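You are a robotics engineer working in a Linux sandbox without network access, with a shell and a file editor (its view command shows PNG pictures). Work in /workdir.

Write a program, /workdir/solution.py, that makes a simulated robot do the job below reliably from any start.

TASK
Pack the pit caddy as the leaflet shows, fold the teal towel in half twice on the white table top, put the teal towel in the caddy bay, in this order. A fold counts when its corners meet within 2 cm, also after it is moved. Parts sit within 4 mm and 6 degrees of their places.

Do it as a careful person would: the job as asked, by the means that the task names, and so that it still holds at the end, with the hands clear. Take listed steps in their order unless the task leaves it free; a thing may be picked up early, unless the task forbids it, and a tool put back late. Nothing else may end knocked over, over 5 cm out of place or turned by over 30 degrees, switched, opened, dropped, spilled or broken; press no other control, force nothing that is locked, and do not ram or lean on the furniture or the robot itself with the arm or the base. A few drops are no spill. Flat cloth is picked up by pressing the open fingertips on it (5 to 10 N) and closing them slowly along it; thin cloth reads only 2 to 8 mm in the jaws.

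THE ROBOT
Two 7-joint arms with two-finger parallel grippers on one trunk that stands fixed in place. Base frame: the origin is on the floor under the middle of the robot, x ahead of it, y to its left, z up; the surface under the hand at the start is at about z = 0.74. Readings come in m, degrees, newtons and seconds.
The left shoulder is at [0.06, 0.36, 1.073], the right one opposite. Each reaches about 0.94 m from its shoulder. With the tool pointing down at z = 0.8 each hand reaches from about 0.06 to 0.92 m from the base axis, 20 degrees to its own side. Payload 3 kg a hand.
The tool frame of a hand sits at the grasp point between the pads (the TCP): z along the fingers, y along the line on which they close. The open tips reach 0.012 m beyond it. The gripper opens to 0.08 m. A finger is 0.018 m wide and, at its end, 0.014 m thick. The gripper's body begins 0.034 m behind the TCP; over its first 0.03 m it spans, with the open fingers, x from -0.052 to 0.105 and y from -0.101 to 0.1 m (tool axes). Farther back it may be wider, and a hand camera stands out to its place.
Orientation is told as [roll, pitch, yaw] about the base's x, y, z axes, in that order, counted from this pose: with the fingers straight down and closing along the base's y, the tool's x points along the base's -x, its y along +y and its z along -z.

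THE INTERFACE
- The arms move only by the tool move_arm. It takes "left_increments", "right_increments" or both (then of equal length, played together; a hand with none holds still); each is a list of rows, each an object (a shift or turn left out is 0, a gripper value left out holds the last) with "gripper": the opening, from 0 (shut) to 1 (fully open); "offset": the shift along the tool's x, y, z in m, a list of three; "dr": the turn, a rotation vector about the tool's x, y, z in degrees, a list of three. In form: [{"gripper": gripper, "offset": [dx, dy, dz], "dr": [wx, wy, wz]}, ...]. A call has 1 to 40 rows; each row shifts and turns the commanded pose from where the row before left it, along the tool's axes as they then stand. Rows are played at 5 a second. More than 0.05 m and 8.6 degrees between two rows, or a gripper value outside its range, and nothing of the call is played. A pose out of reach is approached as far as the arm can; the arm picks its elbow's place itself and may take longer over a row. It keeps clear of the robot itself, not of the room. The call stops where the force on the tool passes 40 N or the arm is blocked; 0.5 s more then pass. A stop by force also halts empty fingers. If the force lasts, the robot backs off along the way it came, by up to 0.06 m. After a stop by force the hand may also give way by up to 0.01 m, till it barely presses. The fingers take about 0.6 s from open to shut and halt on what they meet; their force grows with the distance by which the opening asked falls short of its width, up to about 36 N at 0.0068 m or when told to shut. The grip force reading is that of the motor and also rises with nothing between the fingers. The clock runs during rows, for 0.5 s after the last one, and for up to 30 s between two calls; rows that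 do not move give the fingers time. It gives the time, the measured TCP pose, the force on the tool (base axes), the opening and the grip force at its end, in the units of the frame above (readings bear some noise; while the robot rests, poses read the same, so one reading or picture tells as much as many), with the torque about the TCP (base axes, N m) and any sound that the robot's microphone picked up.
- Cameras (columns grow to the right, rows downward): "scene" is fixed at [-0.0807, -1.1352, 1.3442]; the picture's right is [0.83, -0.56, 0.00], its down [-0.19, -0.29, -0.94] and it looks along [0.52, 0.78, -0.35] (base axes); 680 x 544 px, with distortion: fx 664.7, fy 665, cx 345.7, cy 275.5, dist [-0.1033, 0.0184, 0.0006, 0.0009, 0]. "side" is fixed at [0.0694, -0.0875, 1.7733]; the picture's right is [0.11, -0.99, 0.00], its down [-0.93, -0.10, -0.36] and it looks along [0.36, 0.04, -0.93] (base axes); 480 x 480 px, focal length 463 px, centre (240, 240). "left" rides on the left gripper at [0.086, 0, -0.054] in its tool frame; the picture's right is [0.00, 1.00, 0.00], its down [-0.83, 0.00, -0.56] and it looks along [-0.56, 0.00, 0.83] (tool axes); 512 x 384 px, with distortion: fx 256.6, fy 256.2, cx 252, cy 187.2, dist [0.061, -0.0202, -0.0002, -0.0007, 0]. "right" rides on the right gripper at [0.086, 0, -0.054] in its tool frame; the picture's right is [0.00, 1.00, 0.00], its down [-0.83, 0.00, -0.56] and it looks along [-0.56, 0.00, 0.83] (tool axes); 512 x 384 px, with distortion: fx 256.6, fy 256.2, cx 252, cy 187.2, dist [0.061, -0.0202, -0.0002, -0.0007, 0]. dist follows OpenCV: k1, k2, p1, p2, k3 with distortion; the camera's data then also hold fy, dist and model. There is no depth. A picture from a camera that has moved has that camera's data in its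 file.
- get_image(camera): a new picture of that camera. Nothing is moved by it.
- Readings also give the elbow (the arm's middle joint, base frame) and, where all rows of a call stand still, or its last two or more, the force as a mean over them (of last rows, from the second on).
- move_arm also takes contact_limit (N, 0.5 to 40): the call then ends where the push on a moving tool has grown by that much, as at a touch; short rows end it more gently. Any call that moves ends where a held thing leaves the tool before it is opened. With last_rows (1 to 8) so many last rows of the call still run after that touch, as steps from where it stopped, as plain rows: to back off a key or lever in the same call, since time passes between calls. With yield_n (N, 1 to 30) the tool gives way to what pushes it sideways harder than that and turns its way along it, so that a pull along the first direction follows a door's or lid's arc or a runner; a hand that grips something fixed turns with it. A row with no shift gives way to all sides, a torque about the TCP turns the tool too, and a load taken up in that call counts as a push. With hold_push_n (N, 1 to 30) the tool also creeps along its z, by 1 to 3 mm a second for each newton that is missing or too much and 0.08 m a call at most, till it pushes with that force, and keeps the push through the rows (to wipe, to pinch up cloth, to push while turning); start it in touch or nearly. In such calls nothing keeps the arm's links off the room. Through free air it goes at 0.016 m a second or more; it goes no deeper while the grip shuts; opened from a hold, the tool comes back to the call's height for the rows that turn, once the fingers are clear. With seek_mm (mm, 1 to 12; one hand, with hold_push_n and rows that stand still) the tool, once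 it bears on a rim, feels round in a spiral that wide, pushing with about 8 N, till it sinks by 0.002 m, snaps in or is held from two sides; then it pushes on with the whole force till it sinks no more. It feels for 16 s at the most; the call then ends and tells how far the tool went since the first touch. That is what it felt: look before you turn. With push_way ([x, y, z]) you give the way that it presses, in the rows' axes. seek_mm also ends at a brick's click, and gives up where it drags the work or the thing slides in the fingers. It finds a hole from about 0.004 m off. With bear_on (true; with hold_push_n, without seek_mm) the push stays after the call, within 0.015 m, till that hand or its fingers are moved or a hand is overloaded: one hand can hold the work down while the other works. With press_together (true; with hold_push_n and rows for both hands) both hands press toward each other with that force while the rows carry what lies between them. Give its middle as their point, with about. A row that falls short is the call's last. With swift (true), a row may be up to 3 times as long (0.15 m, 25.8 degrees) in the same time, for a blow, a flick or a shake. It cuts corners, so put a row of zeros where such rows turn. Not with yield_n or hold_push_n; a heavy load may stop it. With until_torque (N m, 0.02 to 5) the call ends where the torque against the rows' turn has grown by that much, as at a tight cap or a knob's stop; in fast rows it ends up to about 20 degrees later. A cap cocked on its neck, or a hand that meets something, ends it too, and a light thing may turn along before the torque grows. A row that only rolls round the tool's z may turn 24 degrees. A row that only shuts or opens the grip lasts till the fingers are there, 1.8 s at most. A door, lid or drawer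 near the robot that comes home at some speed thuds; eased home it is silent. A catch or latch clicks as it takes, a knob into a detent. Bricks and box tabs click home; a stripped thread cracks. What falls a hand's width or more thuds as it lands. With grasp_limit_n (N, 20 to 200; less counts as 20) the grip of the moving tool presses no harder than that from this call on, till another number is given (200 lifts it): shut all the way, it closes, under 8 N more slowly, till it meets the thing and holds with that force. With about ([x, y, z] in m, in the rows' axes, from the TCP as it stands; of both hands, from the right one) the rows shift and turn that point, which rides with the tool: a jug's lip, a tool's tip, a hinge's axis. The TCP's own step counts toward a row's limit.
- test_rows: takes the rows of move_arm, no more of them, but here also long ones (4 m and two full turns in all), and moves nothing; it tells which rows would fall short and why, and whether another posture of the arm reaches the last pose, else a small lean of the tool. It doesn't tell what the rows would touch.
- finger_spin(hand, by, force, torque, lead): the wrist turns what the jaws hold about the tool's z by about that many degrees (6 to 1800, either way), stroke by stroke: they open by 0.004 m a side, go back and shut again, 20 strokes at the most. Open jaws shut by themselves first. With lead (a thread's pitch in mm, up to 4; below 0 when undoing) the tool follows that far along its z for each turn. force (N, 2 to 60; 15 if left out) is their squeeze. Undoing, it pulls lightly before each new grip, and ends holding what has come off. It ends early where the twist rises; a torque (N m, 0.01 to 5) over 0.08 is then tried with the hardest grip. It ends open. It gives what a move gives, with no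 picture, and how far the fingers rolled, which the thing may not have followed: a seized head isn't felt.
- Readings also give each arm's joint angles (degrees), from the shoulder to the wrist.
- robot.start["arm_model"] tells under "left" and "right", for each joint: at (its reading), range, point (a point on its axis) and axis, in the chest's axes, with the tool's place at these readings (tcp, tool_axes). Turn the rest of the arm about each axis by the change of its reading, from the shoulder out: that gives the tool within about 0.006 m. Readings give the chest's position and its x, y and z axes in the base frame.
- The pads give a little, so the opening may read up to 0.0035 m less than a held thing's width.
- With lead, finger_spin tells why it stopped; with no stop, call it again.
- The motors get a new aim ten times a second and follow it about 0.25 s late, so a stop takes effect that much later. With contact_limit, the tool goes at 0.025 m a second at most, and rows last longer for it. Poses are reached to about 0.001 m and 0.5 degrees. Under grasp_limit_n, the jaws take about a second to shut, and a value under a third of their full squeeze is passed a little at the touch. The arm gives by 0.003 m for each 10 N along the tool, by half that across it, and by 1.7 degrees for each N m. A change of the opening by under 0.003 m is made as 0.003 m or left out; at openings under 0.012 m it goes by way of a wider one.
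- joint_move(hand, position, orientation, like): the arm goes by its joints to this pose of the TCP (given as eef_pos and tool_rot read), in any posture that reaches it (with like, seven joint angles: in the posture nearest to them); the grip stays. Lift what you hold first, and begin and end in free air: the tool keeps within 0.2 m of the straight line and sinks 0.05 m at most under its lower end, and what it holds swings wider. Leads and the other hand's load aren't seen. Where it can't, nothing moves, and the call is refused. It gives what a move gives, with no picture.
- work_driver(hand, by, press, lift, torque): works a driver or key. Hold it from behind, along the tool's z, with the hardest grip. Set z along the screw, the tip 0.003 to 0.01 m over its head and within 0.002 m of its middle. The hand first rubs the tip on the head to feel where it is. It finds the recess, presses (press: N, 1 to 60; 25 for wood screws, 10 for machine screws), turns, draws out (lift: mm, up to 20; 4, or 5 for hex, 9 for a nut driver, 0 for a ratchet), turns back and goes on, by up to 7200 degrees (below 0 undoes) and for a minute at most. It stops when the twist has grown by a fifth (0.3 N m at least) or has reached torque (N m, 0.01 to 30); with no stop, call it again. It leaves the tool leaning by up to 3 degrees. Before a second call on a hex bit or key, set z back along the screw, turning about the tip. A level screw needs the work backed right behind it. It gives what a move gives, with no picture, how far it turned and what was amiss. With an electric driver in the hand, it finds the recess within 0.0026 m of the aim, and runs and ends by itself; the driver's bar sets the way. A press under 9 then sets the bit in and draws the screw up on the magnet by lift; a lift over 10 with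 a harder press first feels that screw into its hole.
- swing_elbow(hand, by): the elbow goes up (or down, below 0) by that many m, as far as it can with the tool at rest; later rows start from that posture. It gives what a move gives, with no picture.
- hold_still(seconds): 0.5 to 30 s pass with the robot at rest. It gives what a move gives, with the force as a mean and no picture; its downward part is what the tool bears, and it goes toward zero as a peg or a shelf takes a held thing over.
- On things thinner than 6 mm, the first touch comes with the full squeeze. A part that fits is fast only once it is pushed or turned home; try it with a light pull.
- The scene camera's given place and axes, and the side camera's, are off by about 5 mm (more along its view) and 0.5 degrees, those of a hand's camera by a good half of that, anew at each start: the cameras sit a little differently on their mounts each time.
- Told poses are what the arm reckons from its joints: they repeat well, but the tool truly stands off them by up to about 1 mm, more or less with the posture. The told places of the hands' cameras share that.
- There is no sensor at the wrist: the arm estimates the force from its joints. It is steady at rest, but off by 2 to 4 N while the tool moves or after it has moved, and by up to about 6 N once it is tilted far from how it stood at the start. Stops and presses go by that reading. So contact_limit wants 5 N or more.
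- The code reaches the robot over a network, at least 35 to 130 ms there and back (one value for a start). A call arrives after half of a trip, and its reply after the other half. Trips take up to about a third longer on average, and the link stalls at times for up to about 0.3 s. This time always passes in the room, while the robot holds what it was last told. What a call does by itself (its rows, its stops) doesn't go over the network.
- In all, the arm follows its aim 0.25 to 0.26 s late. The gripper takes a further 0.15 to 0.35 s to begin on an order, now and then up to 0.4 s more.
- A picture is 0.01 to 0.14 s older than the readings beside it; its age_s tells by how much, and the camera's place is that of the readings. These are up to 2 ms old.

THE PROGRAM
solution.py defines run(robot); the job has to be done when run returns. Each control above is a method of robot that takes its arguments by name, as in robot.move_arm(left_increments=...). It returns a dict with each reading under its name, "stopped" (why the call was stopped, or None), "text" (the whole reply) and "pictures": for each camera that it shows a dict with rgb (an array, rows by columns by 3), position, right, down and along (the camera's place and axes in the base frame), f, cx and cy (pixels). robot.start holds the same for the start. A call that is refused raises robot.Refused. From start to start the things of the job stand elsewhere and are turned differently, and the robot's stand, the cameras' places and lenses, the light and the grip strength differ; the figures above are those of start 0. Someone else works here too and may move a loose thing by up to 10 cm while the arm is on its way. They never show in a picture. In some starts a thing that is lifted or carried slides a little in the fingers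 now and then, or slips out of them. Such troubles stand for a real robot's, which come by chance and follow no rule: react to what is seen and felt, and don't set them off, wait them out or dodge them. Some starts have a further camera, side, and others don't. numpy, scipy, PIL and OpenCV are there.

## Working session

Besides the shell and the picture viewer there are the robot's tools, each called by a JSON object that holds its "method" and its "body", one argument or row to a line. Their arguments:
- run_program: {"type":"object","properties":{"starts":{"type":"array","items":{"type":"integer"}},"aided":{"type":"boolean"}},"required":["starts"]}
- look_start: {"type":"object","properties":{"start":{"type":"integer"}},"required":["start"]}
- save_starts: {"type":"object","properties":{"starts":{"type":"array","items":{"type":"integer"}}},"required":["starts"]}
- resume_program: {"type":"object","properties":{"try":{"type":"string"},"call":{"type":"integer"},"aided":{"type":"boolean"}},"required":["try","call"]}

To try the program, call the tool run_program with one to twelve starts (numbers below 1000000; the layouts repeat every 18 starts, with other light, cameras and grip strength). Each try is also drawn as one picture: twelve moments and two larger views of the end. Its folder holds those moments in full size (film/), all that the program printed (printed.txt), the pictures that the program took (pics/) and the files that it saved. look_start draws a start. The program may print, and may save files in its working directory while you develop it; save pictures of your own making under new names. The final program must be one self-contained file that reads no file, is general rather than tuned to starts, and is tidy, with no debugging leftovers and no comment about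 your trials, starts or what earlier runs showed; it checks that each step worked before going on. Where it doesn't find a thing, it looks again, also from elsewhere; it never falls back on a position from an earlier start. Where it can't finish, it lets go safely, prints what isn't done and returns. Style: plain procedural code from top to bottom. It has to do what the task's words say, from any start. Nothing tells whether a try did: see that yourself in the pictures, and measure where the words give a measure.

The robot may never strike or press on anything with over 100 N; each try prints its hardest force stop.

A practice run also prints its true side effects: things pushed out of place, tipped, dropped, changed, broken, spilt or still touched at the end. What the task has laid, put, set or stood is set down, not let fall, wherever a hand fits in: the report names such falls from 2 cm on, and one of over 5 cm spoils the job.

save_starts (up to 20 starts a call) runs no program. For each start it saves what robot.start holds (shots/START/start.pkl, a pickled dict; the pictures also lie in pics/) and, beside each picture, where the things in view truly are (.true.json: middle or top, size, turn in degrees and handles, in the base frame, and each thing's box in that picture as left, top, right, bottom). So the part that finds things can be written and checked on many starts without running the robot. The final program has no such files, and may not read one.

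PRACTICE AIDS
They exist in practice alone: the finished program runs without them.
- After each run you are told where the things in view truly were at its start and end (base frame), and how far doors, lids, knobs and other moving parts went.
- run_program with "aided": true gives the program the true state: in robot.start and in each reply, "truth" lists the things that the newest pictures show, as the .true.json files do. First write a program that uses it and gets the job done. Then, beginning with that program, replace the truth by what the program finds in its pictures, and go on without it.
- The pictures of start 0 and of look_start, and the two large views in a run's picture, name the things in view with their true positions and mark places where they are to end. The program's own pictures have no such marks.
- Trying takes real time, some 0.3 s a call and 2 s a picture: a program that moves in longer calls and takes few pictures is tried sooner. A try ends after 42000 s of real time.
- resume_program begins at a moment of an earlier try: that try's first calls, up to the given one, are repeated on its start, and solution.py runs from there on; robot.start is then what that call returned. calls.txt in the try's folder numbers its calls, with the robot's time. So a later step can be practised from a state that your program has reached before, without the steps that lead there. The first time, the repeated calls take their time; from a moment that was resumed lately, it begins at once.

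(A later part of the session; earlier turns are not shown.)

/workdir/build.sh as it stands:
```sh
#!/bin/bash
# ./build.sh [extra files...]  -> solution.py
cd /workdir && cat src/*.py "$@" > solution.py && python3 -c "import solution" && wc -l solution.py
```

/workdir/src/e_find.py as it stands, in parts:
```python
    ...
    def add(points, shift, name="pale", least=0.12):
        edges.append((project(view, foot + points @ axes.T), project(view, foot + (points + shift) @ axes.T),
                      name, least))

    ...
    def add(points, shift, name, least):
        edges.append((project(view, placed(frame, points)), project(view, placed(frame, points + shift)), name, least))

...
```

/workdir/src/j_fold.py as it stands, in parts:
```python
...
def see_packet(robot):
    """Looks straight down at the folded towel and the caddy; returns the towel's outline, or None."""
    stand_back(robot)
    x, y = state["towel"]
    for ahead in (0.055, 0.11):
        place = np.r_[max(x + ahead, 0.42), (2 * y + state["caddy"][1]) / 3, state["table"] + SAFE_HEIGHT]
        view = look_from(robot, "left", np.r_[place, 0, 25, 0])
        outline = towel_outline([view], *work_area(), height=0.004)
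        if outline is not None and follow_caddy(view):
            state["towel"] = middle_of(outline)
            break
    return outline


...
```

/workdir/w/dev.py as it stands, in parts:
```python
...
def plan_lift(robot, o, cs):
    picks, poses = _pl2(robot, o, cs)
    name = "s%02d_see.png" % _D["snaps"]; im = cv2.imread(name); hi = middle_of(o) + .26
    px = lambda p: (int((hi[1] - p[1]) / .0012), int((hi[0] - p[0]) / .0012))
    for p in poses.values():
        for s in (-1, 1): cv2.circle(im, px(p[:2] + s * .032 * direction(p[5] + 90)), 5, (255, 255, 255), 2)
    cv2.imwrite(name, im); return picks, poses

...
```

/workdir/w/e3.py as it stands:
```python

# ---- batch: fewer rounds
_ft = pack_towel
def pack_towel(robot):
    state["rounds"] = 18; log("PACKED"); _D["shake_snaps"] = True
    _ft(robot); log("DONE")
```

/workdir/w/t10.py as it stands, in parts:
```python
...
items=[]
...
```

{"method": "run_program", "body": {
  "starts": [0,2,3,5,6,8,10,12,13,16],
  "aided": true
}}

```text
start 0: the program ran to its end; ended at 9 s after 9 calls; force stops 0; side effects: none; picture: runs/058_start0/film.png
truly, at the start (base frame, m): white dish wheel middle [0.401, -0.104, 0.752], turned -163.0 degrees; white dish wheel middle [0.381, -0.009, 0.752], turned -73.0 degrees; white dish wheel middle [0.522, -0.069, 0.752], turned 60.0 degrees; white dish wheel middle [0.614, -0.023, 0.752], turned -75.0 degrees; red oil bottle middle [0.305, -0.12, 0.784], turned 99.0 degrees; yellow oil bottle middle [0.663, 0.083, 0.784], turned 179.0 degrees; green oil bottle middle [0.4, -0.232, 0.784], turned -148.0 degrees; purple oil bottle middle [0.53, -0.155, 0.784], turned -168.0 degrees; short race pack middle [0.52, -0.224, 0.788], turned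 -136.0 degrees; short race pack middle [0.629, -0.112, 0.788], turned -123.0 degrees; teal towel middle [0.697, -0.257, 0.759], its own corners [[0.663, -0.213, 0.744], [0.61, -0.301, 0.741], [0.785, -0.3, 0.741], [0.756, -0.135, 0.741]], 24% lying open; white table top top [0.6, -0.25, 0.74], turned -90.0 degrees; caddy bay top [0.408, 0.18, 0.744], turned -90.0 degrees; leaflet middle [0.795, 0.13, 0.873], turned -88.0 degrees; pit caddy middle [0.46, 0.18, 0.799], turned -90.0 degrees; yellow club t-shirt middle [0.475, -0.608, 0.776], its own corners (two of the hem, then the upper outer ends) [[0.396, -0.607, 0.742], [0.468, -0.597, 0.742], [0.522, -0.7, 0.741], [0.42, -0.525, 0.741]], the middle of its top edge [0.556, -0.62, 0.745], 19% lying open
truly, at the end (base frame, m): white dish wheel middle [0.401, -0.104, 0.752], turned -163.0 degrees; white dish wheel middle [0.381, -0.009, 0.752], turned -73.0 degrees; white dish wheel middle [0.522, -0.069, 0.752], turned 60.0 degrees; white dish wheel middle [0.614, -0.023, 0.752], turned -75.0 degrees; red oil bottle middle [0.305, -0.12, 0.784], turned 99.0 degrees; yellow oil bottle middle [0.663, 0.083, 0.784], turned 179.0 degrees; green oil bottle middle [0.4, -0.232, 0.784], turned -148.0 degrees; purple oil bottle middle [0.53, -0.155, 0.784], turned -168.0 degrees; short race pack middle [0.52, -0.224, 0.788], turned -136.0 degrees; short race pack middle [0.629, -0.112, 0.788], turned -123.0 degrees; teal towel middle [0.697, -0.257, 0.759], its own corners [[0.663, -0.213, 0.744], [0.61, -0.301, 0.741], [0.785, -0.3, 0.741], [0.756, -0.135, 0.741]], 24% lying open; white table top top [0.6, -0.25, 0.74], turned -90.0 degrees; caddy bay top [0.408, 0.18, 0.744], turned -90.0 degrees; yellow club t-shirt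 middle [0.475, -0.608, 0.776], its own corners (two of the hem, then the upper outer ends) [[0.396, -0.607, 0.742], [0.468, -0.597, 0.742], [0.522, -0.7, 0.741], [0.42, -0.525, 0.741]], the middle of its top edge [0.556, -0.62, 0.745], 19% lying open; leaflet middle [0.795, 0.13, 0.873], turned -88.0 degrees; pit caddy middle [0.46, 0.18, 0.799], turned -90.0 degrees
.linalg.norm(middle_of(part) - middle_of(other)) > apart for other in found):
                               ~~~^^^^^^^^^^^^^^^^^^^^^^^^^^^^^^^^^^^^^^^^^^^^^^^^^^^^^^^^^^^^^^^^^^^^^^^^^^^^^^^
  File "solution.py", line 739, in <genexpr>
    if part["score"] > 0.3 and all(np.linalg.norm(middle_of(part) - middle_of(other)) > apart for other in found):
                                                  ~~~~~~~~~^^^^^^
  File "solution.py", line 1451, in middle_of
    return (outline.min(axis=0) + outline.max(axis=0)) / 2
            ^^^^^^^^^^^
AttributeError: 'dict' object has no attribute 'min'

calls 9 looks 4 filled 0

start 2: the program ran to its end; ended at 10 s after 9 calls; force stops 0; side effects: none; picture: runs/058_start2/film.png
truly, at the start (base frame, m): white dish wheel middle [0.253, -0.037, 0.752], turned -6.0 degrees; white dish wheel middle [0.348, 0.006, 0.752], turned -29.0 degrees; white dish wheel middle [0.458, 0.005, 0.752], turned -83.0 degrees; white dish wheel middle [0.624, -0.046, 0.752], turned -88.0 degrees; red oil bottle middle [0.318, -0.192, 0.784], turned 82.0 degrees; yellow oil bottle middle [0.515, -0.079, 0.784], turned -96.0 degrees; green oil bottle middle [0.353, -0.1, 0.784], turned -170.0 degrees; purple oil bottle middle [0.503, -0.134, 0.784], turned -153.0 degrees; short race pack middle [0.44, -0.071, 0.788], turned -86.0 degrees; short race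 pack middle [0.593, -0.113, 0.788], turned -96.0 degrees; teal towel middle [0.676, -0.183, 0.762], its own corners [[0.639, -0.149, 0.741], [0.561, -0.23, 0.743], [0.774, -0.243, 0.741], [0.74, -0.051, 0.741]], 28% lying open; white table top top [0.55, -0.2, 0.74], turned -90.0 degrees; caddy bay top [0.358, 0.23, 0.744], turned -90.0 degrees; leaflet middle [0.717, 0.21, 0.873], turned -90.0 degrees; pit caddy middle [0.41, 0.23, 0.799], turned -90.0 degrees; yellow club t-shirt middle [0.425, -0.558, 0.776], its own corners (two of the hem, then the upper outer ends) [[0.346, -0.558, 0.742], [0.417, -0.547, 0.742], [0.472, -0.65, 0.741], [0.37, -0.475, 0.741]], the middle of its top edge [0.506, -0.57, 0.745], 19% lying open
truly, at the end (base frame, m): white dish wheel middle [0.253, -0.037, 0.752], turned -6.0 degrees; white dish wheel middle [0.348, 0.006, 0.752], turned -29.0 degrees; white dish wheel middle [0.458, 0.005, 0.752], turned -83.0 degrees; white dish wheel middle [0.624, -0.046, 0.752], turned -88.0 degrees; red oil bottle middle [0.318, -0.192, 0.784], turned 82.0 degrees; yellow oil bottle middle [0.515, -0.079, 0.784], turned -96.0 degrees; green oil bottle middle [0.353, -0.1, 0.784], turned -170.0 degrees; purple oil bottle middle [0.503, -0.134, 0.784], turned -153.0 degrees; short race pack middle [0.44, -0.071, 0.788], turned -86.0 degrees; short race pack middle [0.593, -0.113, 0.788], turned -96.0 degrees; teal towel middle [0.676, -0.183, 0.762], its own corners [[0.639, -0.149, 0.741], [0.561, -0.23, 0.743], [0.774, -0.243, 0.741], [0.74, -0.051, 0.741]], 28% lying open; white table top top [0.55, -0.2, 0.74], turned -90.0 degrees; caddy bay top [0.358, 0.23, 0.744], turned -90.0 degrees; yellow club t-shirt middle [0.425, -0.558,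 0.776], its own corners (two of the hem, then the upper outer ends) [[0.346, -0.558, 0.742], [0.417, -0.547, 0.742], [0.472, -0.65, 0.741], [0.37, -0.475, 0.741]], the middle of its top edge [0.506, -0.57, 0.745], 19% lying open; leaflet middle [0.717, 0.21, 0.873], turned -90.0 degrees; pit caddy middle [0.41, 0.23, 0.799], turned -90.0 degrees
.linalg.norm(middle_of(part) - middle_of(other)) > apart for other in found):
                               ~~~^^^^^^^^^^^^^^^^^^^^^^^^^^^^^^^^^^^^^^^^^^^^^^^^^^^^^^^^^^^^^^^^^^^^^^^^^^^^^^^
  File "solution.py", line 739, in <genexpr>
    if part["score"] > 0.3 and all(np.linalg.norm(middle_of(part) - middle_of(other)) > apart for other in found):
                                                  ~~~~~~~~~^^^^^^
  File "solution.py", line 1451, in middle_of
    return (outline.min(axis=0) + outline.max(axis=0)) / 2
            ^^^^^^^^^^^
AttributeError: 'dict' object has no attribute 'min'

calls 9 looks 4 filled 0

start 3: the program ran to its end; ended at 10 s after 9 calls; force stops 0; side effects: none; picture: runs/058_start3/film.png
truly, at the start (base frame, m): white dish wheel middle [0.324, 0.259, 0.752], turned 71.0 degrees; white dish wheel middle [0.341, 0.036, 0.752], turned -105.0 degrees; white dish wheel middle [0.495, 0.265, 0.752], turned -89.0 degrees; white dish wheel middle [0.536, 0.076, 0.752], turned 88.0 degrees; red oil bottle middle [0.393, 0.187, 0.784], turned -41.0 degrees; yellow oil bottle middle [0.658, 0.223, 0.784], turned -70.0 degrees; green oil bottle middle [0.428, 0.277, 0.784], turned 68.0 degrees; purple oil bottle middle [0.583, 0.223, 0.784], turned -142.0 degrees; short race pack middle [0.647, 0.335, 0.788], turned -14.0 degrees; short race pack middle [0.46, 0.141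, 0.788], turned -29.0 degrees; teal towel middle [0.721, 0.013, 0.76], its own corners [[0.698, 0.044, 0.741], [0.654, -0.048, 0.741], [0.838, -0.044, 0.741], [0.827, 0.133, 0.741]], 29% lying open; white table top top [0.6, 0.05, 0.74], turned -90.0 degrees; caddy bay top [0.408, 0.48, 0.744], turned -90.0 degrees; pit caddy middle [0.46, 0.48, 0.799], turned -90.0 degrees; leaflet middle [0.802, 0.409, 0.873], turned -86.0 degrees; yellow club t-shirt middle [0.475, -0.308, 0.776], its own corners (two of the hem, then the upper outer ends) [[0.396, -0.308, 0.742], [0.467, -0.297, 0.742], [0.522, -0.4, 0.741], [0.42, -0.225, 0.741]], the middle of its top edge [0.556, -0.32, 0.745], 19% lying open
truly, at the end (base frame, m): white dish wheel middle [0.324, 0.259, 0.752], turned 71.0 degrees; white dish wheel middle [0.341, 0.036, 0.752], turned -105.0 degrees; white dish wheel middle [0.495, 0.265, 0.752], turned -89.0 degrees; white dish wheel middle [0.536, 0.076, 0.752], turned 88.0 degrees; red oil bottle middle [0.393, 0.187, 0.784], turned -41.0 degrees; yellow oil bottle middle [0.658, 0.223, 0.784], turned -70.0 degrees; green oil bottle middle [0.428, 0.277, 0.784], turned 68.0 degrees; purple oil bottle middle [0.583, 0.223, 0.784], turned -142.0 degrees; short race pack middle [0.647, 0.335, 0.788], turned -14.0 degrees; short race pack middle [0.46, 0.141, 0.788], turned -29.0 degrees; teal towel middle [0.721, 0.013, 0.76], its own corners [[0.698, 0.044, 0.741], [0.654, -0.048, 0.741], [0.838, -0.044, 0.741], [0.827, 0.133, 0.741]], 29% lying open; white table top top [0.6, 0.05, 0.74], turned -90.0 degrees; caddy bay top [0.408, 0.48, 0.744], turned -90.0 degrees; folded yellow club t-shirt middle [0.455, -0.585, 0.771], turned -89.0 degrees; folded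 yellow club t-shirt middle [0.465, -0.581, 0.75], turned -91.0 degrees; yellow club t-shirt middle [0.475, -0.308, 0.776], its own corners (two of the hem, then the upper outer ends) [[0.396, -0.308, 0.742], [0.467, -0.297, 0.742], [0.522, -0.4, 0.741], [0.42, -0.225, 0.741]], the middle of its top edge [0.556, -0.32, 0.745], 19% lying open
.linalg.norm(middle_of(part) - middle_of(other)) > apart for other in found):
                               ~~~^^^^^^^^^^^^^^^^^^^^^^^^^^^^^^^^^^^^^^^^^^^^^^^^^^^^^^^^^^^^^^^^^^^^^^^^^^^^^^^
  File "solution.py", line 739, in <genexpr>
    if part["score"] > 0.3 and all(np.linalg.norm(middle_of(part) - middle_of(other)) > apart for other in found):
                                                  ~~~~~~~~~^^^^^^
  File "solution.py", line 1451, in middle_of
    return (outline.min(axis=0) + outline.max(axis=0)) / 2
            ^^^^^^^^^^^
AttributeError: 'dict' object has no attribute 'min'

calls 9 looks 4 filled 0

start 5: the program ran to its end; ended at 9 s after 9 calls; force stops 0; side effects: none; picture: runs/058_start5/film.png
truly, at the start (base frame, m): white dish wheel middle [0.367, -0.01, 0.752], turned 130.0 degrees; white dish wheel middle [0.511, -0.106, 0.752], turned 11.0 degrees; white dish wheel middle [0.484, -0.005, 0.752], turned -86.0 degrees; white dish wheel middle [0.61, -0.01, 0.752], turned -99.0 degrees; red oil bottle middle [0.33, -0.081, 0.784], turned -6.0 degrees; yellow oil bottle middle [0.411, -0.24, 0.784], turned -91.0 degrees; green oil bottle middle [0.385, -0.092, 0.784], turned 16.0 degrees; purple oil bottle middle [0.41, -0.149, 0.784], turned -67.0 degrees; short race pack middle [0.598, -0.155, 0.788], turned -149.0 degrees; short race pack middle [0.639, -0.087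, 0.788], turned -100.0 degrees; teal towel middle [0.742, -0.288, 0.76], its own corners [[0.724, -0.264, 0.749], [0.644, -0.312, 0.741], [0.836, -0.367, 0.741], [0.815, -0.204, 0.742]], 23% lying open; white table top top [0.6, -0.25, 0.74], turned -90.0 degrees; caddy bay top [0.408, 0.18, 0.744], turned -90.0 degrees; leaflet middle [0.805, 0.114, 0.873], turned -91.0 degrees; pit caddy middle [0.46, 0.18, 0.799], turned -90.0 degrees; yellow club t-shirt middle [0.475, -0.608, 0.776], its own corners (two of the hem, then the upper outer ends) [[0.396, -0.607, 0.742], [0.468, -0.597, 0.742], [0.522, -0.7, 0.741], [0.42, -0.525, 0.741]], the middle of its top edge [0.556, -0.62, 0.745], 19% lying open
truly, at the end (base frame, m): white dish wheel middle [0.367, -0.01, 0.752], turned 130.0 degrees; white dish wheel middle [0.511, -0.106, 0.752], turned 11.0 degrees; white dish wheel middle [0.484, -0.005, 0.752], turned -86.0 degrees; white dish wheel middle [0.61, -0.01, 0.752], turned -99.0 degrees; red oil bottle middle [0.33, -0.081, 0.784], turned -6.0 degrees; yellow oil bottle middle [0.411, -0.24, 0.784], turned -91.0 degrees; green oil bottle middle [0.385, -0.092, 0.784], turned 16.0 degrees; purple oil bottle middle [0.41, -0.149, 0.784], turned -67.0 degrees; short race pack middle [0.598, -0.155, 0.788], turned -149.0 degrees; short race pack middle [0.639, -0.087, 0.788], turned -100.0 degrees; teal towel middle [0.742, -0.288, 0.76], its own corners [[0.724, -0.264, 0.749], [0.644, -0.312, 0.741], [0.836, -0.367, 0.741], [0.815, -0.204, 0.742]], 23% lying open; white table top top [0.6, -0.25, 0.74], turned -90.0 degrees; caddy bay top [0.408, 0.18, 0.744], turned -90.0 degrees; yellow club t-shirt middle [0.475, -0.608, 0.776], its own corners (two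 of the hem, then the upper outer ends) [[0.396, -0.607, 0.742], [0.468, -0.597, 0.742], [0.522, -0.7, 0.741], [0.42, -0.525, 0.741]], the middle of its top edge [0.556, -0.62, 0.745], 19% lying open; leaflet middle [0.805, 0.114, 0.873], turned -91.0 degrees; pit caddy middle [0.46, 0.18, 0.799], turned -90.0 degrees
.linalg.norm(middle_of(part) - middle_of(other)) > apart for other in found):
                               ~~~^^^^^^^^^^^^^^^^^^^^^^^^^^^^^^^^^^^^^^^^^^^^^^^^^^^^^^^^^^^^^^^^^^^^^^^^^^^^^^^
  File "solution.py", line 739, in <genexpr>
    if part["score"] > 0.3 and all(np.linalg.norm(middle_of(part) - middle_of(other)) > apart for other in found):
                                                  ~~~~~~~~~^^^^^^
  File "solution.py", line 1451, in middle_of
    return (outline.min(axis=0) + outline.max(axis=0)) / 2
            ^^^^^^^^^^^
AttributeError: 'dict' object has no attribute 'min'

calls 9 looks 4 filled 0

start 6: the program ran to its end; ended at 10 s after 9 calls; force stops 0; side effects: none; picture: runs/058_start6/film.png
truly, at the start (base frame, m): white dish wheel middle [0.278, 0.251, 0.752], turned -173.0 degrees; white dish wheel middle [0.381, 0.017, 0.752], turned -110.0 degrees; white dish wheel middle [0.485, 0.247, 0.752], turned -66.0 degrees; white dish wheel middle [0.587, 0.241, 0.752], turned 130.0 degrees; red oil bottle middle [0.557, 0.166, 0.784], turned -55.0 degrees; yellow oil bottle middle [0.313, 0.175, 0.784], turned -91.0 degrees; green oil bottle middle [0.271, 0.078, 0.784], turned -43.0 degrees; purple oil bottle middle [0.408, 0.255, 0.784], turned 175.0 degrees; short race pack middle [0.418, 0.138, 0.788], turned 116.0 degrees; short race pack middle [0.495, 0.117, 0.788], turned 79.0 degrees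; teal towel middle [0.688, 0.023, 0.763], its own corners [[0.676, 0.065, 0.75], [0.6, -0.009, 0.741], [0.793, -0.041, 0.741], [0.768, 0.109, 0.749]], 22% lying open; white table top top [0.55, 0.0, 0.74], turned -90.0 degrees; caddy bay top [0.358, 0.43, 0.744], turned -90.0 degrees; pit caddy middle [0.41, 0.43, 0.799], turned -90.0 degrees; leaflet middle [0.759, 0.371, 0.873], turned -88.0 degrees; yellow club t-shirt middle [0.425, -0.358, 0.776], its own corners (two of the hem, then the upper outer ends) [[0.346, -0.358, 0.742], [0.417, -0.347, 0.742], [0.472, -0.45, 0.741], [0.37, -0.275, 0.741]], the middle of its top edge [0.506, -0.37, 0.745], 19% lying open
truly, at the end (base frame, m): white dish wheel middle [0.278, 0.251, 0.752], turned -173.0 degrees; white dish wheel middle [0.381, 0.017, 0.752], turned -110.0 degrees; white dish wheel middle [0.485, 0.247, 0.752], turned -66.0 degrees; white dish wheel middle [0.587, 0.241, 0.752], turned 130.0 degrees; red oil bottle middle [0.557, 0.166, 0.784], turned -55.0 degrees; yellow oil bottle middle [0.313, 0.175, 0.784], turned -91.0 degrees; green oil bottle middle [0.271, 0.078, 0.784], turned -43.0 degrees; purple oil bottle middle [0.408, 0.255, 0.784], turned 175.0 degrees; short race pack middle [0.418, 0.138, 0.788], turned 116.0 degrees; short race pack middle [0.495, 0.117, 0.788], turned 79.0 degrees; teal towel middle [0.688, 0.023, 0.763], its own corners [[0.676, 0.065, 0.75], [0.6, -0.009, 0.741], [0.793, -0.041, 0.741], [0.768, 0.109, 0.749]], 22% lying open; white table top top [0.55, 0.0, 0.74], turned -90.0 degrees; caddy bay top [0.358, 0.43, 0.744], turned -90.0 degrees; folded yellow club t-shirt middle [0.405, -0.635, 0.771], turned -89.0 degrees; yellow club t-shirt middle [0.425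, -0.358, 0.776], its own corners (two of the hem, then the upper outer ends) [[0.346, -0.358, 0.742], [0.417, -0.347, 0.742], [0.472, -0.45, 0.741], [0.37, -0.275, 0.741]], the middle of its top edge [0.506, -0.37, 0.745], 19% lying open; folded yellow club t-shirt middle [0.415, -0.631, 0.75], turned -91.0 degrees
.linalg.norm(middle_of(part) - middle_of(other)) > apart for other in found):
                               ~~~^^^^^^^^^^^^^^^^^^^^^^^^^^^^^^^^^^^^^^^^^^^^^^^^^^^^^^^^^^^^^^^^^^^^^^^^^^^^^^^
  File "solution.py", line 739, in <genexpr>
    if part["score"] > 0.3 and all(np.linalg.norm(middle_of(part) - middle_of(other)) > apart for other in found):
                                                  ~~~~~~~~~^^^^^^
  File "solution.py", line 1451, in middle_of
    return (outline.min(axis=0) + outline.max(axis=0)) / 2
            ^^^^^^^^^^^
AttributeError: 'dict' object has no attribute 'min'

calls 9 looks 4 filled 0

start 8: the program ran to its end; ended at 9 s after 9 calls; force stops 0; side effects: none; picture: runs/058_start8/film.png
truly, at the start (base frame, m): white dish wheel middle [0.461, 0.114, 0.752], turned 160.0 degrees; white dish wheel middle [0.39, 0.24, 0.752], turned -103.0 degrees; white dish wheel middle [0.491, 0.24, 0.752], turned -93.0 degrees; white dish wheel middle [0.574, 0.243, 0.752], turned -80.0 degrees; red oil bottle middle [0.275, 0.071, 0.784], turned 70.0 degrees; yellow oil bottle middle [0.546, 0.173, 0.784], turned 116.0 degrees; green oil bottle middle [0.47, 0.038, 0.784], turned -141.0 degrees; purple oil bottle middle [0.388, 0.044, 0.784], turned -88.0 degrees; short race pack middle [0.538, 0.063, 0.788], turned 98.0 degrees; short race pack middle [0.593, 0.123, 0.788], turned -83.0 degrees; teal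 towel middle [0.65, -0.032, 0.761], its own corners [[0.611, 0.019, 0.749], [0.575, -0.091, 0.741], [0.779, -0.059, 0.741], [0.736, 0.092, 0.741]], 27% lying open; white table top top [0.55, 0.0, 0.74], turned -90.0 degrees; caddy bay top [0.358, 0.43, 0.744], turned -90.0 degrees; pit caddy middle [0.41, 0.43, 0.799], turned -90.0 degrees; leaflet middle [0.754, 0.418, 0.873], turned -91.0 degrees; yellow club t-shirt middle [0.425, -0.358, 0.776], its own corners (two of the hem, then the upper outer ends) [[0.346, -0.358, 0.742], [0.417, -0.347, 0.742], [0.472, -0.45, 0.741], [0.37, -0.275, 0.741]], the middle of its top edge [0.506, -0.37, 0.745], 19% lying open
truly, at the end (base frame, m): white dish wheel middle [0.461, 0.114, 0.752], turned 160.0 degrees; white dish wheel middle [0.39, 0.24, 0.752], turned -103.0 degrees; white dish wheel middle [0.491, 0.24, 0.752], turned -93.0 degrees; white dish wheel middle [0.574, 0.243, 0.752], turned -80.0 degrees; red oil bottle middle [0.275, 0.071, 0.784], turned 70.0 degrees; yellow oil bottle middle [0.546, 0.173, 0.784], turned 116.0 degrees; green oil bottle middle [0.47, 0.038, 0.784], turned -141.0 degrees; purple oil bottle middle [0.388, 0.044, 0.784], turned -88.0 degrees; short race pack middle [0.538, 0.063, 0.788], turned 98.0 degrees; short race pack middle [0.593, 0.123, 0.788], turned -83.0 degrees; teal towel middle [0.65, -0.032, 0.761], its own corners [[0.611, 0.019, 0.749], [0.575, -0.091, 0.741], [0.779, -0.059, 0.741], [0.736, 0.092, 0.741]], 27% lying open; white table top top [0.55, 0.0, 0.74], turned -90.0 degrees; caddy bay top [0.358, 0.43, 0.744], turned -90.0 degrees; folded yellow club t-shirt middle [0.405, -0.635, 0.771], turned -89.0 degrees; yellow club t-shirt middle [0.425, -0.358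, 0.776], its own corners (two of the hem, then the upper outer ends) [[0.346, -0.358, 0.742], [0.417, -0.347, 0.742], [0.472, -0.45, 0.741], [0.37, -0.275, 0.741]], the middle of its top edge [0.506, -0.37, 0.745], 19% lying open; folded yellow club t-shirt middle [0.415, -0.631, 0.75], turned -91.0 degrees
.linalg.norm(middle_of(part) - middle_of(other)) > apart for other in found):
                               ~~~^^^^^^^^^^^^^^^^^^^^^^^^^^^^^^^^^^^^^^^^^^^^^^^^^^^^^^^^^^^^^^^^^^^^^^^^^^^^^^^
  File "solution.py", line 739, in <genexpr>
    if part["score"] > 0.3 and all(np.linalg.norm(middle_of(part) - middle_of(other)) > apart for other in found):
                                                  ~~~~~~~~~^^^^^^
  File "solution.py", line 1451, in middle_of
    return (outline.min(axis=0) + outline.max(axis=0)) / 2
            ^^^^^^^^^^^
AttributeError: 'dict' object has no attribute 'min'

calls 9 looks 4 filled 0

start 10: the program ran to its end; ended at 8 s after 9 calls; force stops 0; side effects: none; picture: runs/058_start10/film.png
truly, at the start (base frame, m): white dish wheel middle [0.326, 0.119, 0.752], turned -103.0 degrees; white dish wheel middle [0.442, -0.139, 0.752], turned 2.0 degrees; white dish wheel middle [0.556, -0.058, 0.752], turned -5.0 degrees; white dish wheel middle [0.638, 0.138, 0.752], turned -66.0 degrees; red oil bottle middle [0.482, -0.015, 0.784], turned 64.0 degrees; yellow oil bottle middle [0.456, 0.07, 0.784], turned 68.0 degrees; green oil bottle middle [0.485, 0.152, 0.784], turned -163.0 degrees; purple oil bottle middle [0.597, 0.039, 0.784], turned -42.0 degrees; short race pack middle [0.547, 0.119, 0.788], turned 170.0 degrees; short race pack middle [0.672, 0.048, 0.788], turned -74.0 degrees; teal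 towel middle [0.718, -0.098, 0.758], its own corners [[0.684, -0.073, 0.745], [0.609, -0.164, 0.741], [0.84, -0.164, 0.741], [0.76, -0.012, 0.743]], 29% lying open; white table top top [0.6, -0.1, 0.74], turned -90.0 degrees; caddy bay top [0.408, 0.33, 0.744], turned -90.0 degrees; pit caddy middle [0.46, 0.33, 0.799], turned -90.0 degrees; leaflet middle [0.794, 0.349, 0.873], turned -90.0 degrees; yellow club t-shirt middle [0.475, -0.458, 0.776], its own corners (two of the hem, then the upper outer ends) [[0.396, -0.457, 0.742], [0.468, -0.447, 0.742], [0.522, -0.55, 0.741], [0.42, -0.375, 0.741]], the middle of its top edge [0.556, -0.47, 0.745], 19% lying open
truly, at the end (base frame, m): white dish wheel middle [0.326, 0.119, 0.752], turned -103.0 degrees; white dish wheel middle [0.442, -0.139, 0.752], turned 2.0 degrees; white dish wheel middle [0.556, -0.058, 0.752], turned -5.0 degrees; white dish wheel middle [0.638, 0.138, 0.752], turned -66.0 degrees; red oil bottle middle [0.482, -0.015, 0.784], turned 64.0 degrees; yellow oil bottle middle [0.456, 0.07, 0.784], turned 68.0 degrees; green oil bottle middle [0.485, 0.152, 0.784], turned -163.0 degrees; purple oil bottle middle [0.597, 0.039, 0.784], turned -42.0 degrees; short race pack middle [0.547, 0.119, 0.788], turned 170.0 degrees; short race pack middle [0.672, 0.048, 0.788], turned -74.0 degrees; teal towel middle [0.718, -0.098, 0.758], its own corners [[0.684, -0.073, 0.745], [0.609, -0.164, 0.741], [0.84, -0.164, 0.741], [0.76, -0.012, 0.743]], 29% lying open; white table top top [0.6, -0.1, 0.74], turned -90.0 degrees; caddy bay top [0.408, 0.33, 0.744], turned -90.0 degrees; yellow club t-shirt middle [0.475, -0.458, 0.776], its own corners (two of the hem, then the upper outer ends) [[0.396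, -0.457, 0.742], [0.468, -0.447, 0.742], [0.522, -0.55, 0.741], [0.42, -0.375, 0.741]], the middle of its top edge [0.556, -0.47, 0.745], 19% lying open; folded yellow club t-shirt middle [0.455, -0.735, 0.771], turned -89.0 degrees; folded yellow club t-shirt middle [0.465, -0.73, 0.75], turned -91.0 degrees
.linalg.norm(middle_of(part) - middle_of(other)) > apart for other in found):
                               ~~~^^^^^^^^^^^^^^^^^^^^^^^^^^^^^^^^^^^^^^^^^^^^^^^^^^^^^^^^^^^^^^^^^^^^^^^^^^^^^^^
  File "solution.py", line 739, in <genexpr>
    if part["score"] > 0.3 and all(np.linalg.norm(middle_of(part) - middle_of(other)) > apart for other in found):
                                                  ~~~~~~~~~^^^^^^
  File "solution.py", line 1451, in middle_of
    return (outline.min(axis=0) + outline.max(axis=0)) / 2
            ^^^^^^^^^^^
AttributeError: 'dict' object has no attribute 'min'

calls 9 looks 4 filled 0

start 12: the program ran to its end; ended at 8 s after 9 calls; force stops 0; side effects: none; picture: runs/058_start12/film.png
truly, at the start (base frame, m): white dish wheel middle [0.276, 0.047, 0.752], turned 35.0 degrees; white dish wheel middle [0.362, -0.075, 0.752], turned 121.0 degrees; white dish wheel middle [0.446, 0.041, 0.752], turned -4.0 degrees; white dish wheel middle [0.55, 0.048, 0.752], turned -94.0 degrees; red oil bottle middle [0.302, -0.156, 0.784], turned 13.0 degrees; yellow oil bottle middle [0.452, -0.126, 0.784], turned 164.0 degrees; green oil bottle middle [0.625, 0.068, 0.784], turned -124.0 degrees; purple oil bottle middle [0.571, -0.077, 0.784], turned 77.0 degrees; short race pack middle [0.372, 0.017, 0.788], turned -133.0 degrees; short race pack middle [0.546, -0.022, 0.788], turned -104.0 degrees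; teal towel middle [0.707, -0.195, 0.759], its own corners [[0.666, -0.142, 0.741], [0.6, -0.239, 0.741], [0.827, -0.268, 0.741], [0.763, -0.109, 0.741]], 26% lying open; white table top top [0.55, -0.2, 0.74], turned -90.0 degrees; caddy bay top [0.358, 0.23, 0.744], turned -90.0 degrees; pit caddy middle [0.41, 0.23, 0.799], turned -90.0 degrees; leaflet middle [0.767, 0.206, 0.873], turned -90.0 degrees; yellow club t-shirt middle [0.425, -0.558, 0.776], its own corners (two of the hem, then the upper outer ends) [[0.346, -0.558, 0.742], [0.417, -0.547, 0.742], [0.472, -0.65, 0.741], [0.37, -0.475, 0.741]], the middle of its top edge [0.506, -0.57, 0.745], 19% lying open
truly, at the end (base frame, m): white dish wheel middle [0.276, 0.047, 0.752], turned 35.0 degrees; white dish wheel middle [0.362, -0.075, 0.752], turned 121.0 degrees; white dish wheel middle [0.446, 0.041, 0.752], turned -4.0 degrees; white dish wheel middle [0.55, 0.048, 0.752], turned -94.0 degrees; red oil bottle middle [0.302, -0.156, 0.784], turned 13.0 degrees; yellow oil bottle middle [0.452, -0.126, 0.784], turned 164.0 degrees; green oil bottle middle [0.625, 0.068, 0.784], turned -124.0 degrees; purple oil bottle middle [0.571, -0.077, 0.784], turned 77.0 degrees; short race pack middle [0.372, 0.017, 0.788], turned -133.0 degrees; short race pack middle [0.546, -0.022, 0.788], turned -104.0 degrees; teal towel middle [0.707, -0.195, 0.759], its own corners [[0.666, -0.142, 0.741], [0.6, -0.239, 0.741], [0.827, -0.268, 0.741], [0.763, -0.109, 0.741]], 26% lying open; white table top top [0.55, -0.2, 0.74], turned -90.0 degrees; caddy bay top [0.358, 0.23, 0.744], turned -90.0 degrees; yellow club t-shirt middle [0.425, -0.558, 0.776], its own corners (two of the hem, then the upper outer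 ends) [[0.346, -0.558, 0.742], [0.417, -0.547, 0.742], [0.472, -0.65, 0.741], [0.37, -0.475, 0.741]], the middle of its top edge [0.506, -0.57, 0.745], 19% lying open; pit caddy middle [0.41, 0.23, 0.799], turned -90.0 degrees; leaflet middle [0.767, 0.206, 0.873], turned -90.0 degrees
.linalg.norm(middle_of(part) - middle_of(other)) > apart for other in found):
                               ~~~^^^^^^^^^^^^^^^^^^^^^^^^^^^^^^^^^^^^^^^^^^^^^^^^^^^^^^^^^^^^^^^^^^^^^^^^^^^^^^^
  File "solution.py", line 739, in <genexpr>
    if part["score"] > 0.3 and all(np.linalg.norm(middle_of(part) - middle_of(other)) > apart for other in found):
                                                  ~~~~~~~~~^^^^^^
  File "solution.py", line 1451, in middle_of
    return (outline.min(axis=0) + outline.max(axis=0)) / 2
            ^^^^^^^^^^^
AttributeError: 'dict' object has no attribute 'min'

calls 9 looks 4 filled 0

start 13: the program ran to its end; ended at 10 s after 9 calls; force stops 0; side effects: none; picture: runs/058_start13/film.png
truly, at the start (base frame, m): white dish wheel middle [0.347, 0.102, 0.752], turned 83.0 degrees; white dish wheel middle [0.499, -0.07, 0.752], turned -137.0 degrees; white dish wheel middle [0.452, 0.082, 0.752], turned -88.0 degrees; white dish wheel middle [0.701, 0.001, 0.752], turned -88.0 degrees; red oil bottle middle [0.273, 0.106, 0.784], turned -170.0 degrees; yellow oil bottle middle [0.319, -0.052, 0.784], turned -67.0 degrees; green oil bottle middle [0.444, 0.013, 0.784], turned 94.0 degrees; purple oil bottle middle [0.574, -0.142, 0.784], turned 41.0 degrees; short race pack middle [0.381, 0.034, 0.788], turned 73.0 degrees; short race pack middle [0.581, 0.016, 0.788], turned -76.0 degrees; teal towel middle [0.726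, -0.171, 0.758], its own corners [[0.7, -0.144, 0.741], [0.669, -0.226, 0.741], [0.841, -0.203, 0.741], [0.796, -0.043, 0.741]], 25% lying open; white table top top [0.6, -0.15, 0.74], turned -90.0 degrees; caddy bay top [0.408, 0.28, 0.744], turned -90.0 degrees; pit caddy middle [0.46, 0.28, 0.799], turned -90.0 degrees; leaflet middle [0.786, 0.27, 0.873], turned -94.0 degrees
truly, at the end (base frame, m): white dish wheel middle [0.347, 0.102, 0.752], turned 83.0 degrees; white dish wheel middle [0.499, -0.07, 0.752], turned -137.0 degrees; white dish wheel middle [0.452, 0.082, 0.752], turned -88.0 degrees; white dish wheel middle [0.701, 0.001, 0.752], turned -88.0 degrees; red oil bottle middle [0.273, 0.106, 0.784], turned -170.0 degrees; yellow oil bottle middle [0.319, -0.052, 0.784], turned -67.0 degrees; green oil bottle middle [0.444, 0.013, 0.784], turned 94.0 degrees; purple oil bottle middle [0.574, -0.142, 0.784], turned 41.0 degrees; short race pack middle [0.381, 0.034, 0.788], turned 73.0 degrees; short race pack middle [0.581, 0.016, 0.788], turned -76.0 degrees; teal towel middle [0.726, -0.171, 0.758], its own corners [[0.7, -0.144, 0.741], [0.669, -0.226, 0.741], [0.841, -0.203, 0.741], [0.796, -0.043, 0.741]], 25% lying open; white table top top [0.6, -0.15, 0.74], turned -90.0 degrees; caddy bay top [0.408, 0.28, 0.744], turned -90.0 degrees; yellow club t-shirt middle [0.475, -0.508, 0.776], its own corners (two of the hem, then the upper outer ends) [[0.396, -0.507, 0.742], [0.468, -0.497, 0.742], [0.522, -0.6, 0.741], [0.42, -0.425, 0.741]], the middle of its top edge [0.556, -0.52, 0.745], 19% lying open; pit caddy middle [0.46, 0.28, 0.799], turned -90.0 degrees; leaflet middle [0.786, 0.27, 0.873], turned -94.0 degrees
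.linalg.norm(middle_of(part) - middle_of(other)) > apart for other in found):
                               ~~~^^^^^^^^^^^^^^^^^^^^^^^^^^^^^^^^^^^^^^^^^^^^^^^^^^^^^^^^^^^^^^^^^^^^^^^^^^^^^^^
  File "solution.py", line 739, in <genexpr>
    if part["score"] > 0.3 and all(np.linalg.norm(middle_of(part) - middle_of(other)) > apart for other in found):
                                                  ~~~~~~~~~^^^^^^
  File "solution.py", line 1451, in middle_of
    return (outline.min(axis=0) + outline.max(axis=0)) / 2
            ^^^^^^^^^^^
AttributeError: 'dict' object has no attribute 'min'

calls 9 looks 4 filled 0

start 16: the program ran to its end; ended at 9 s after 9 calls; force stops 0; side effects: none; picture: runs/058_start16/film.png
truly, at the start (base frame, m): white dish wheel middle [0.381, 0.165, 0.752], turned 51.0 degrees; white dish wheel middle [0.468, 0.181, 0.752], turned -97.0 degrees; white dish wheel middle [0.568, 0.177, 0.752], turned -163.0 degrees; white dish wheel middle [0.666, 0.168, 0.752], turned 26.0 degrees; red oil bottle middle [0.467, -0.007, 0.784], turned -176.0 degrees; yellow oil bottle middle [0.66, 0.095, 0.784], turned 17.0 degrees; green oil bottle middle [0.604, 0.009, 0.784], turned -75.0 degrees; purple oil bottle middle [0.413, -0.031, 0.784], turned -103.0 degrees; short race pack middle [0.44, 0.076, 0.788], turned 119.0 degrees; short race pack middle [0.525, 0.058, 0.788], turned 79.0 degrees; teal towel middle [0.783, -0.041, 0.767], its own corners [[0.753, 0.011, 0.741], [0.677, -0.084, 0.747], [0.868, -0.072, 0.741], [0.831, 0.07, 0.745]], 19% lying open; white table top top [0.65, -0.05, 0.74], turned -90.0 degrees; caddy bay top [0.458, 0.38, 0.744], turned -90.0 degrees; pit caddy middle [0.51,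 0.38, 0.799], turned -90.0 degrees; yellow club t-shirt middle [0.525, -0.408, 0.776], its own corners (two of the hem, then the upper outer ends) [[0.446, -0.407, 0.742], [0.518, -0.397, 0.742], [0.572, -0.5, 0.741], [0.47, -0.325, 0.741]], the middle of its top edge [0.606, -0.42, 0.745], 19% lying open; leaflet middle [0.834, 0.378, 0.873], turned -89.0 degrees
truly, at the end (base frame, m): white dish wheel middle [0.381, 0.165, 0.752], turned 51.0 degrees; white dish wheel middle [0.468, 0.181, 0.752], turned -97.0 degrees; white dish wheel middle [0.568, 0.177, 0.752], turned -163.0 degrees; white dish wheel middle [0.666, 0.168, 0.752], turned 26.0 degrees; red oil bottle middle [0.467, -0.007, 0.784], turned -176.0 degrees; yellow oil bottle middle [0.66, 0.095, 0.784], turned 17.0 degrees; green oil bottle middle [0.604, 0.009, 0.784], turned -75.0 degrees; purple oil bottle middle [0.413, -0.031, 0.784], turned -103.0 degrees; short race pack middle [0.44, 0.076, 0.788], turned 119.0 degrees; short race pack middle [0.525, 0.058, 0.788], turned 79.0 degrees; teal towel middle [0.783, -0.041, 0.767], its own corners [[0.753, 0.011, 0.741], [0.677, -0.084, 0.747], [0.868, -0.072, 0.741], [0.831, 0.07, 0.745]], 19% lying open; white table top top [0.65, -0.05, 0.74], turned -90.0 degrees; caddy bay top [0.458, 0.38, 0.744], turned -90.0 degrees; yellow club t-shirt middle [0.525, -0.408, 0.776], its own corners (two of the hem, then the upper outer ends) [[0.446, -0.407, 0.742], [0.518, -0.397, 0.742], [0.572, -0.5, 0.741], [0.47, -0.325, 0.741]], the middle of its top edge [0.606, -0.42, 0.745], 19% lying open; folded yellow club t-shirt middle [0.505, -0.684, 0.771], turned -89.0 degrees; folded yellow club t-shirt middle [0.515, -0.68, 0.75], turned -91.0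 degrees
.linalg.norm(middle_of(part) - middle_of(other)) > apart for other in found):
                               ~~~^^^^^^^^^^^^^^^^^^^^^^^^^^^^^^^^^^^^^^^^^^^^^^^^^^^^^^^^^^^^^^^^^^^^^^^^^^^^^^^
  File "solution.py", line 739, in <genexpr>
    if part["score"] > 0.3 and all(np.linalg.norm(middle_of(part) - middle_of(other)) > apart for other in found):
                                                  ~~~~~~~~~^^^^^^
  File "solution.py", line 1451, in middle_of
    return (outline.min(axis=0) + outline.max(axis=0)) / 2
            ^^^^^^^^^^^
AttributeError: 'dict' object has no attribute 'min'

calls 9 looks 4 filled 0
```

```bash
cd /workdir && sed -i 's/middle_of(outline)/centre_of(outline)/g' src/h_towel_see.py src/j_fold.py && sed -i 's/middle_of(o)/centre_of(o)/g' w/dev.py && sed -i 's/middle_of/centre_of/g' w/t10.py && cat > w/lint.py <<'E'
import ast,glob,builtins,symtable,collections,re
src=''.join(open(f).read() for f in sorted(glob.glob('/workdir/src/*.py'))); t=ast.parse(src)
names=[]
for n in t.body:
    if isinstance(n,(ast.FunctionDef,ast.ClassDef)): names.append(n.name)
    elif isinstance(n,ast.Assign): names+=[x.id for tg in n.targets for x in ast.walk(tg) if isinstance(x,ast.Name)]
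    elif isinstance(n,(ast.Import,ast.ImportFrom)): names+=[a.asname or a.name for a in n.names]
print('dup',[k for k,c in collections.Counter(names).items() if c>1])
und=set(); shadow=set()
def walk(s):
    for y in s.get_symbols():
        if y.is_global() and y.get_name() not in names and not hasattr(builtins,y.get_name()): und.add((s.get_name(),y.get_name()))
        if s.get_type()!='module' and s.get_name()!='top' and y.is_local() and y.get_name() in names: shadow.add((s.get_name(),y.get_name()))
    for c in s.get_children(): walk(c)
walk(symtable.symtable(src,'s','exec')); print('undefined',und,'shadow',shadow)
print('unused',[k for k in names if len(re.findall(r'\b%s\b'%k,src))<2 and k!='run'],'long lines',sum(len(l)>120 for l in src.splitlines()))
fs={n.name:n for n in t.body if isinstance(n,ast.FunctionDef)}
for c in ast.walk(t):
    if isinstance(c,ast.Call) and isinstance(c.func,ast.Name) and c.func.id in fs and not any(isinstance(a,ast.Starred) for a in c.args):
        a=fs[c.func.id].args; n=len(c.args)+sum(k.arg in [x.arg for x in a.args] for k in c.keywords)
        if n<len(a.args)-len(a.defaults) or (len(c.args)>len(a.args) and not a.vararg): print('ARGS',c.func.id,c.lineno)
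E
sed -i 's#^cd /workdir && cat#cd /workdir \&\& python3 w/lint.py \&\& cat#' build.sh; ./build.sh w/dev.py w/e3.py
```

```text
dup []
undefined set() shadow {('finger_mask', 'block'), ('project', 'flat'), ('likeness', 'product'), ('fill_seat', 'lift'), ('sight_lines', 'flat'), ('add', 'shift'), ('seat_goal', 'lift'), ('straight_run', 'run'), ('corners_of', 'flat'), ('pair_merit', 'joined')}
unused ['on_level'] long lines 16
2181 solution.py
```

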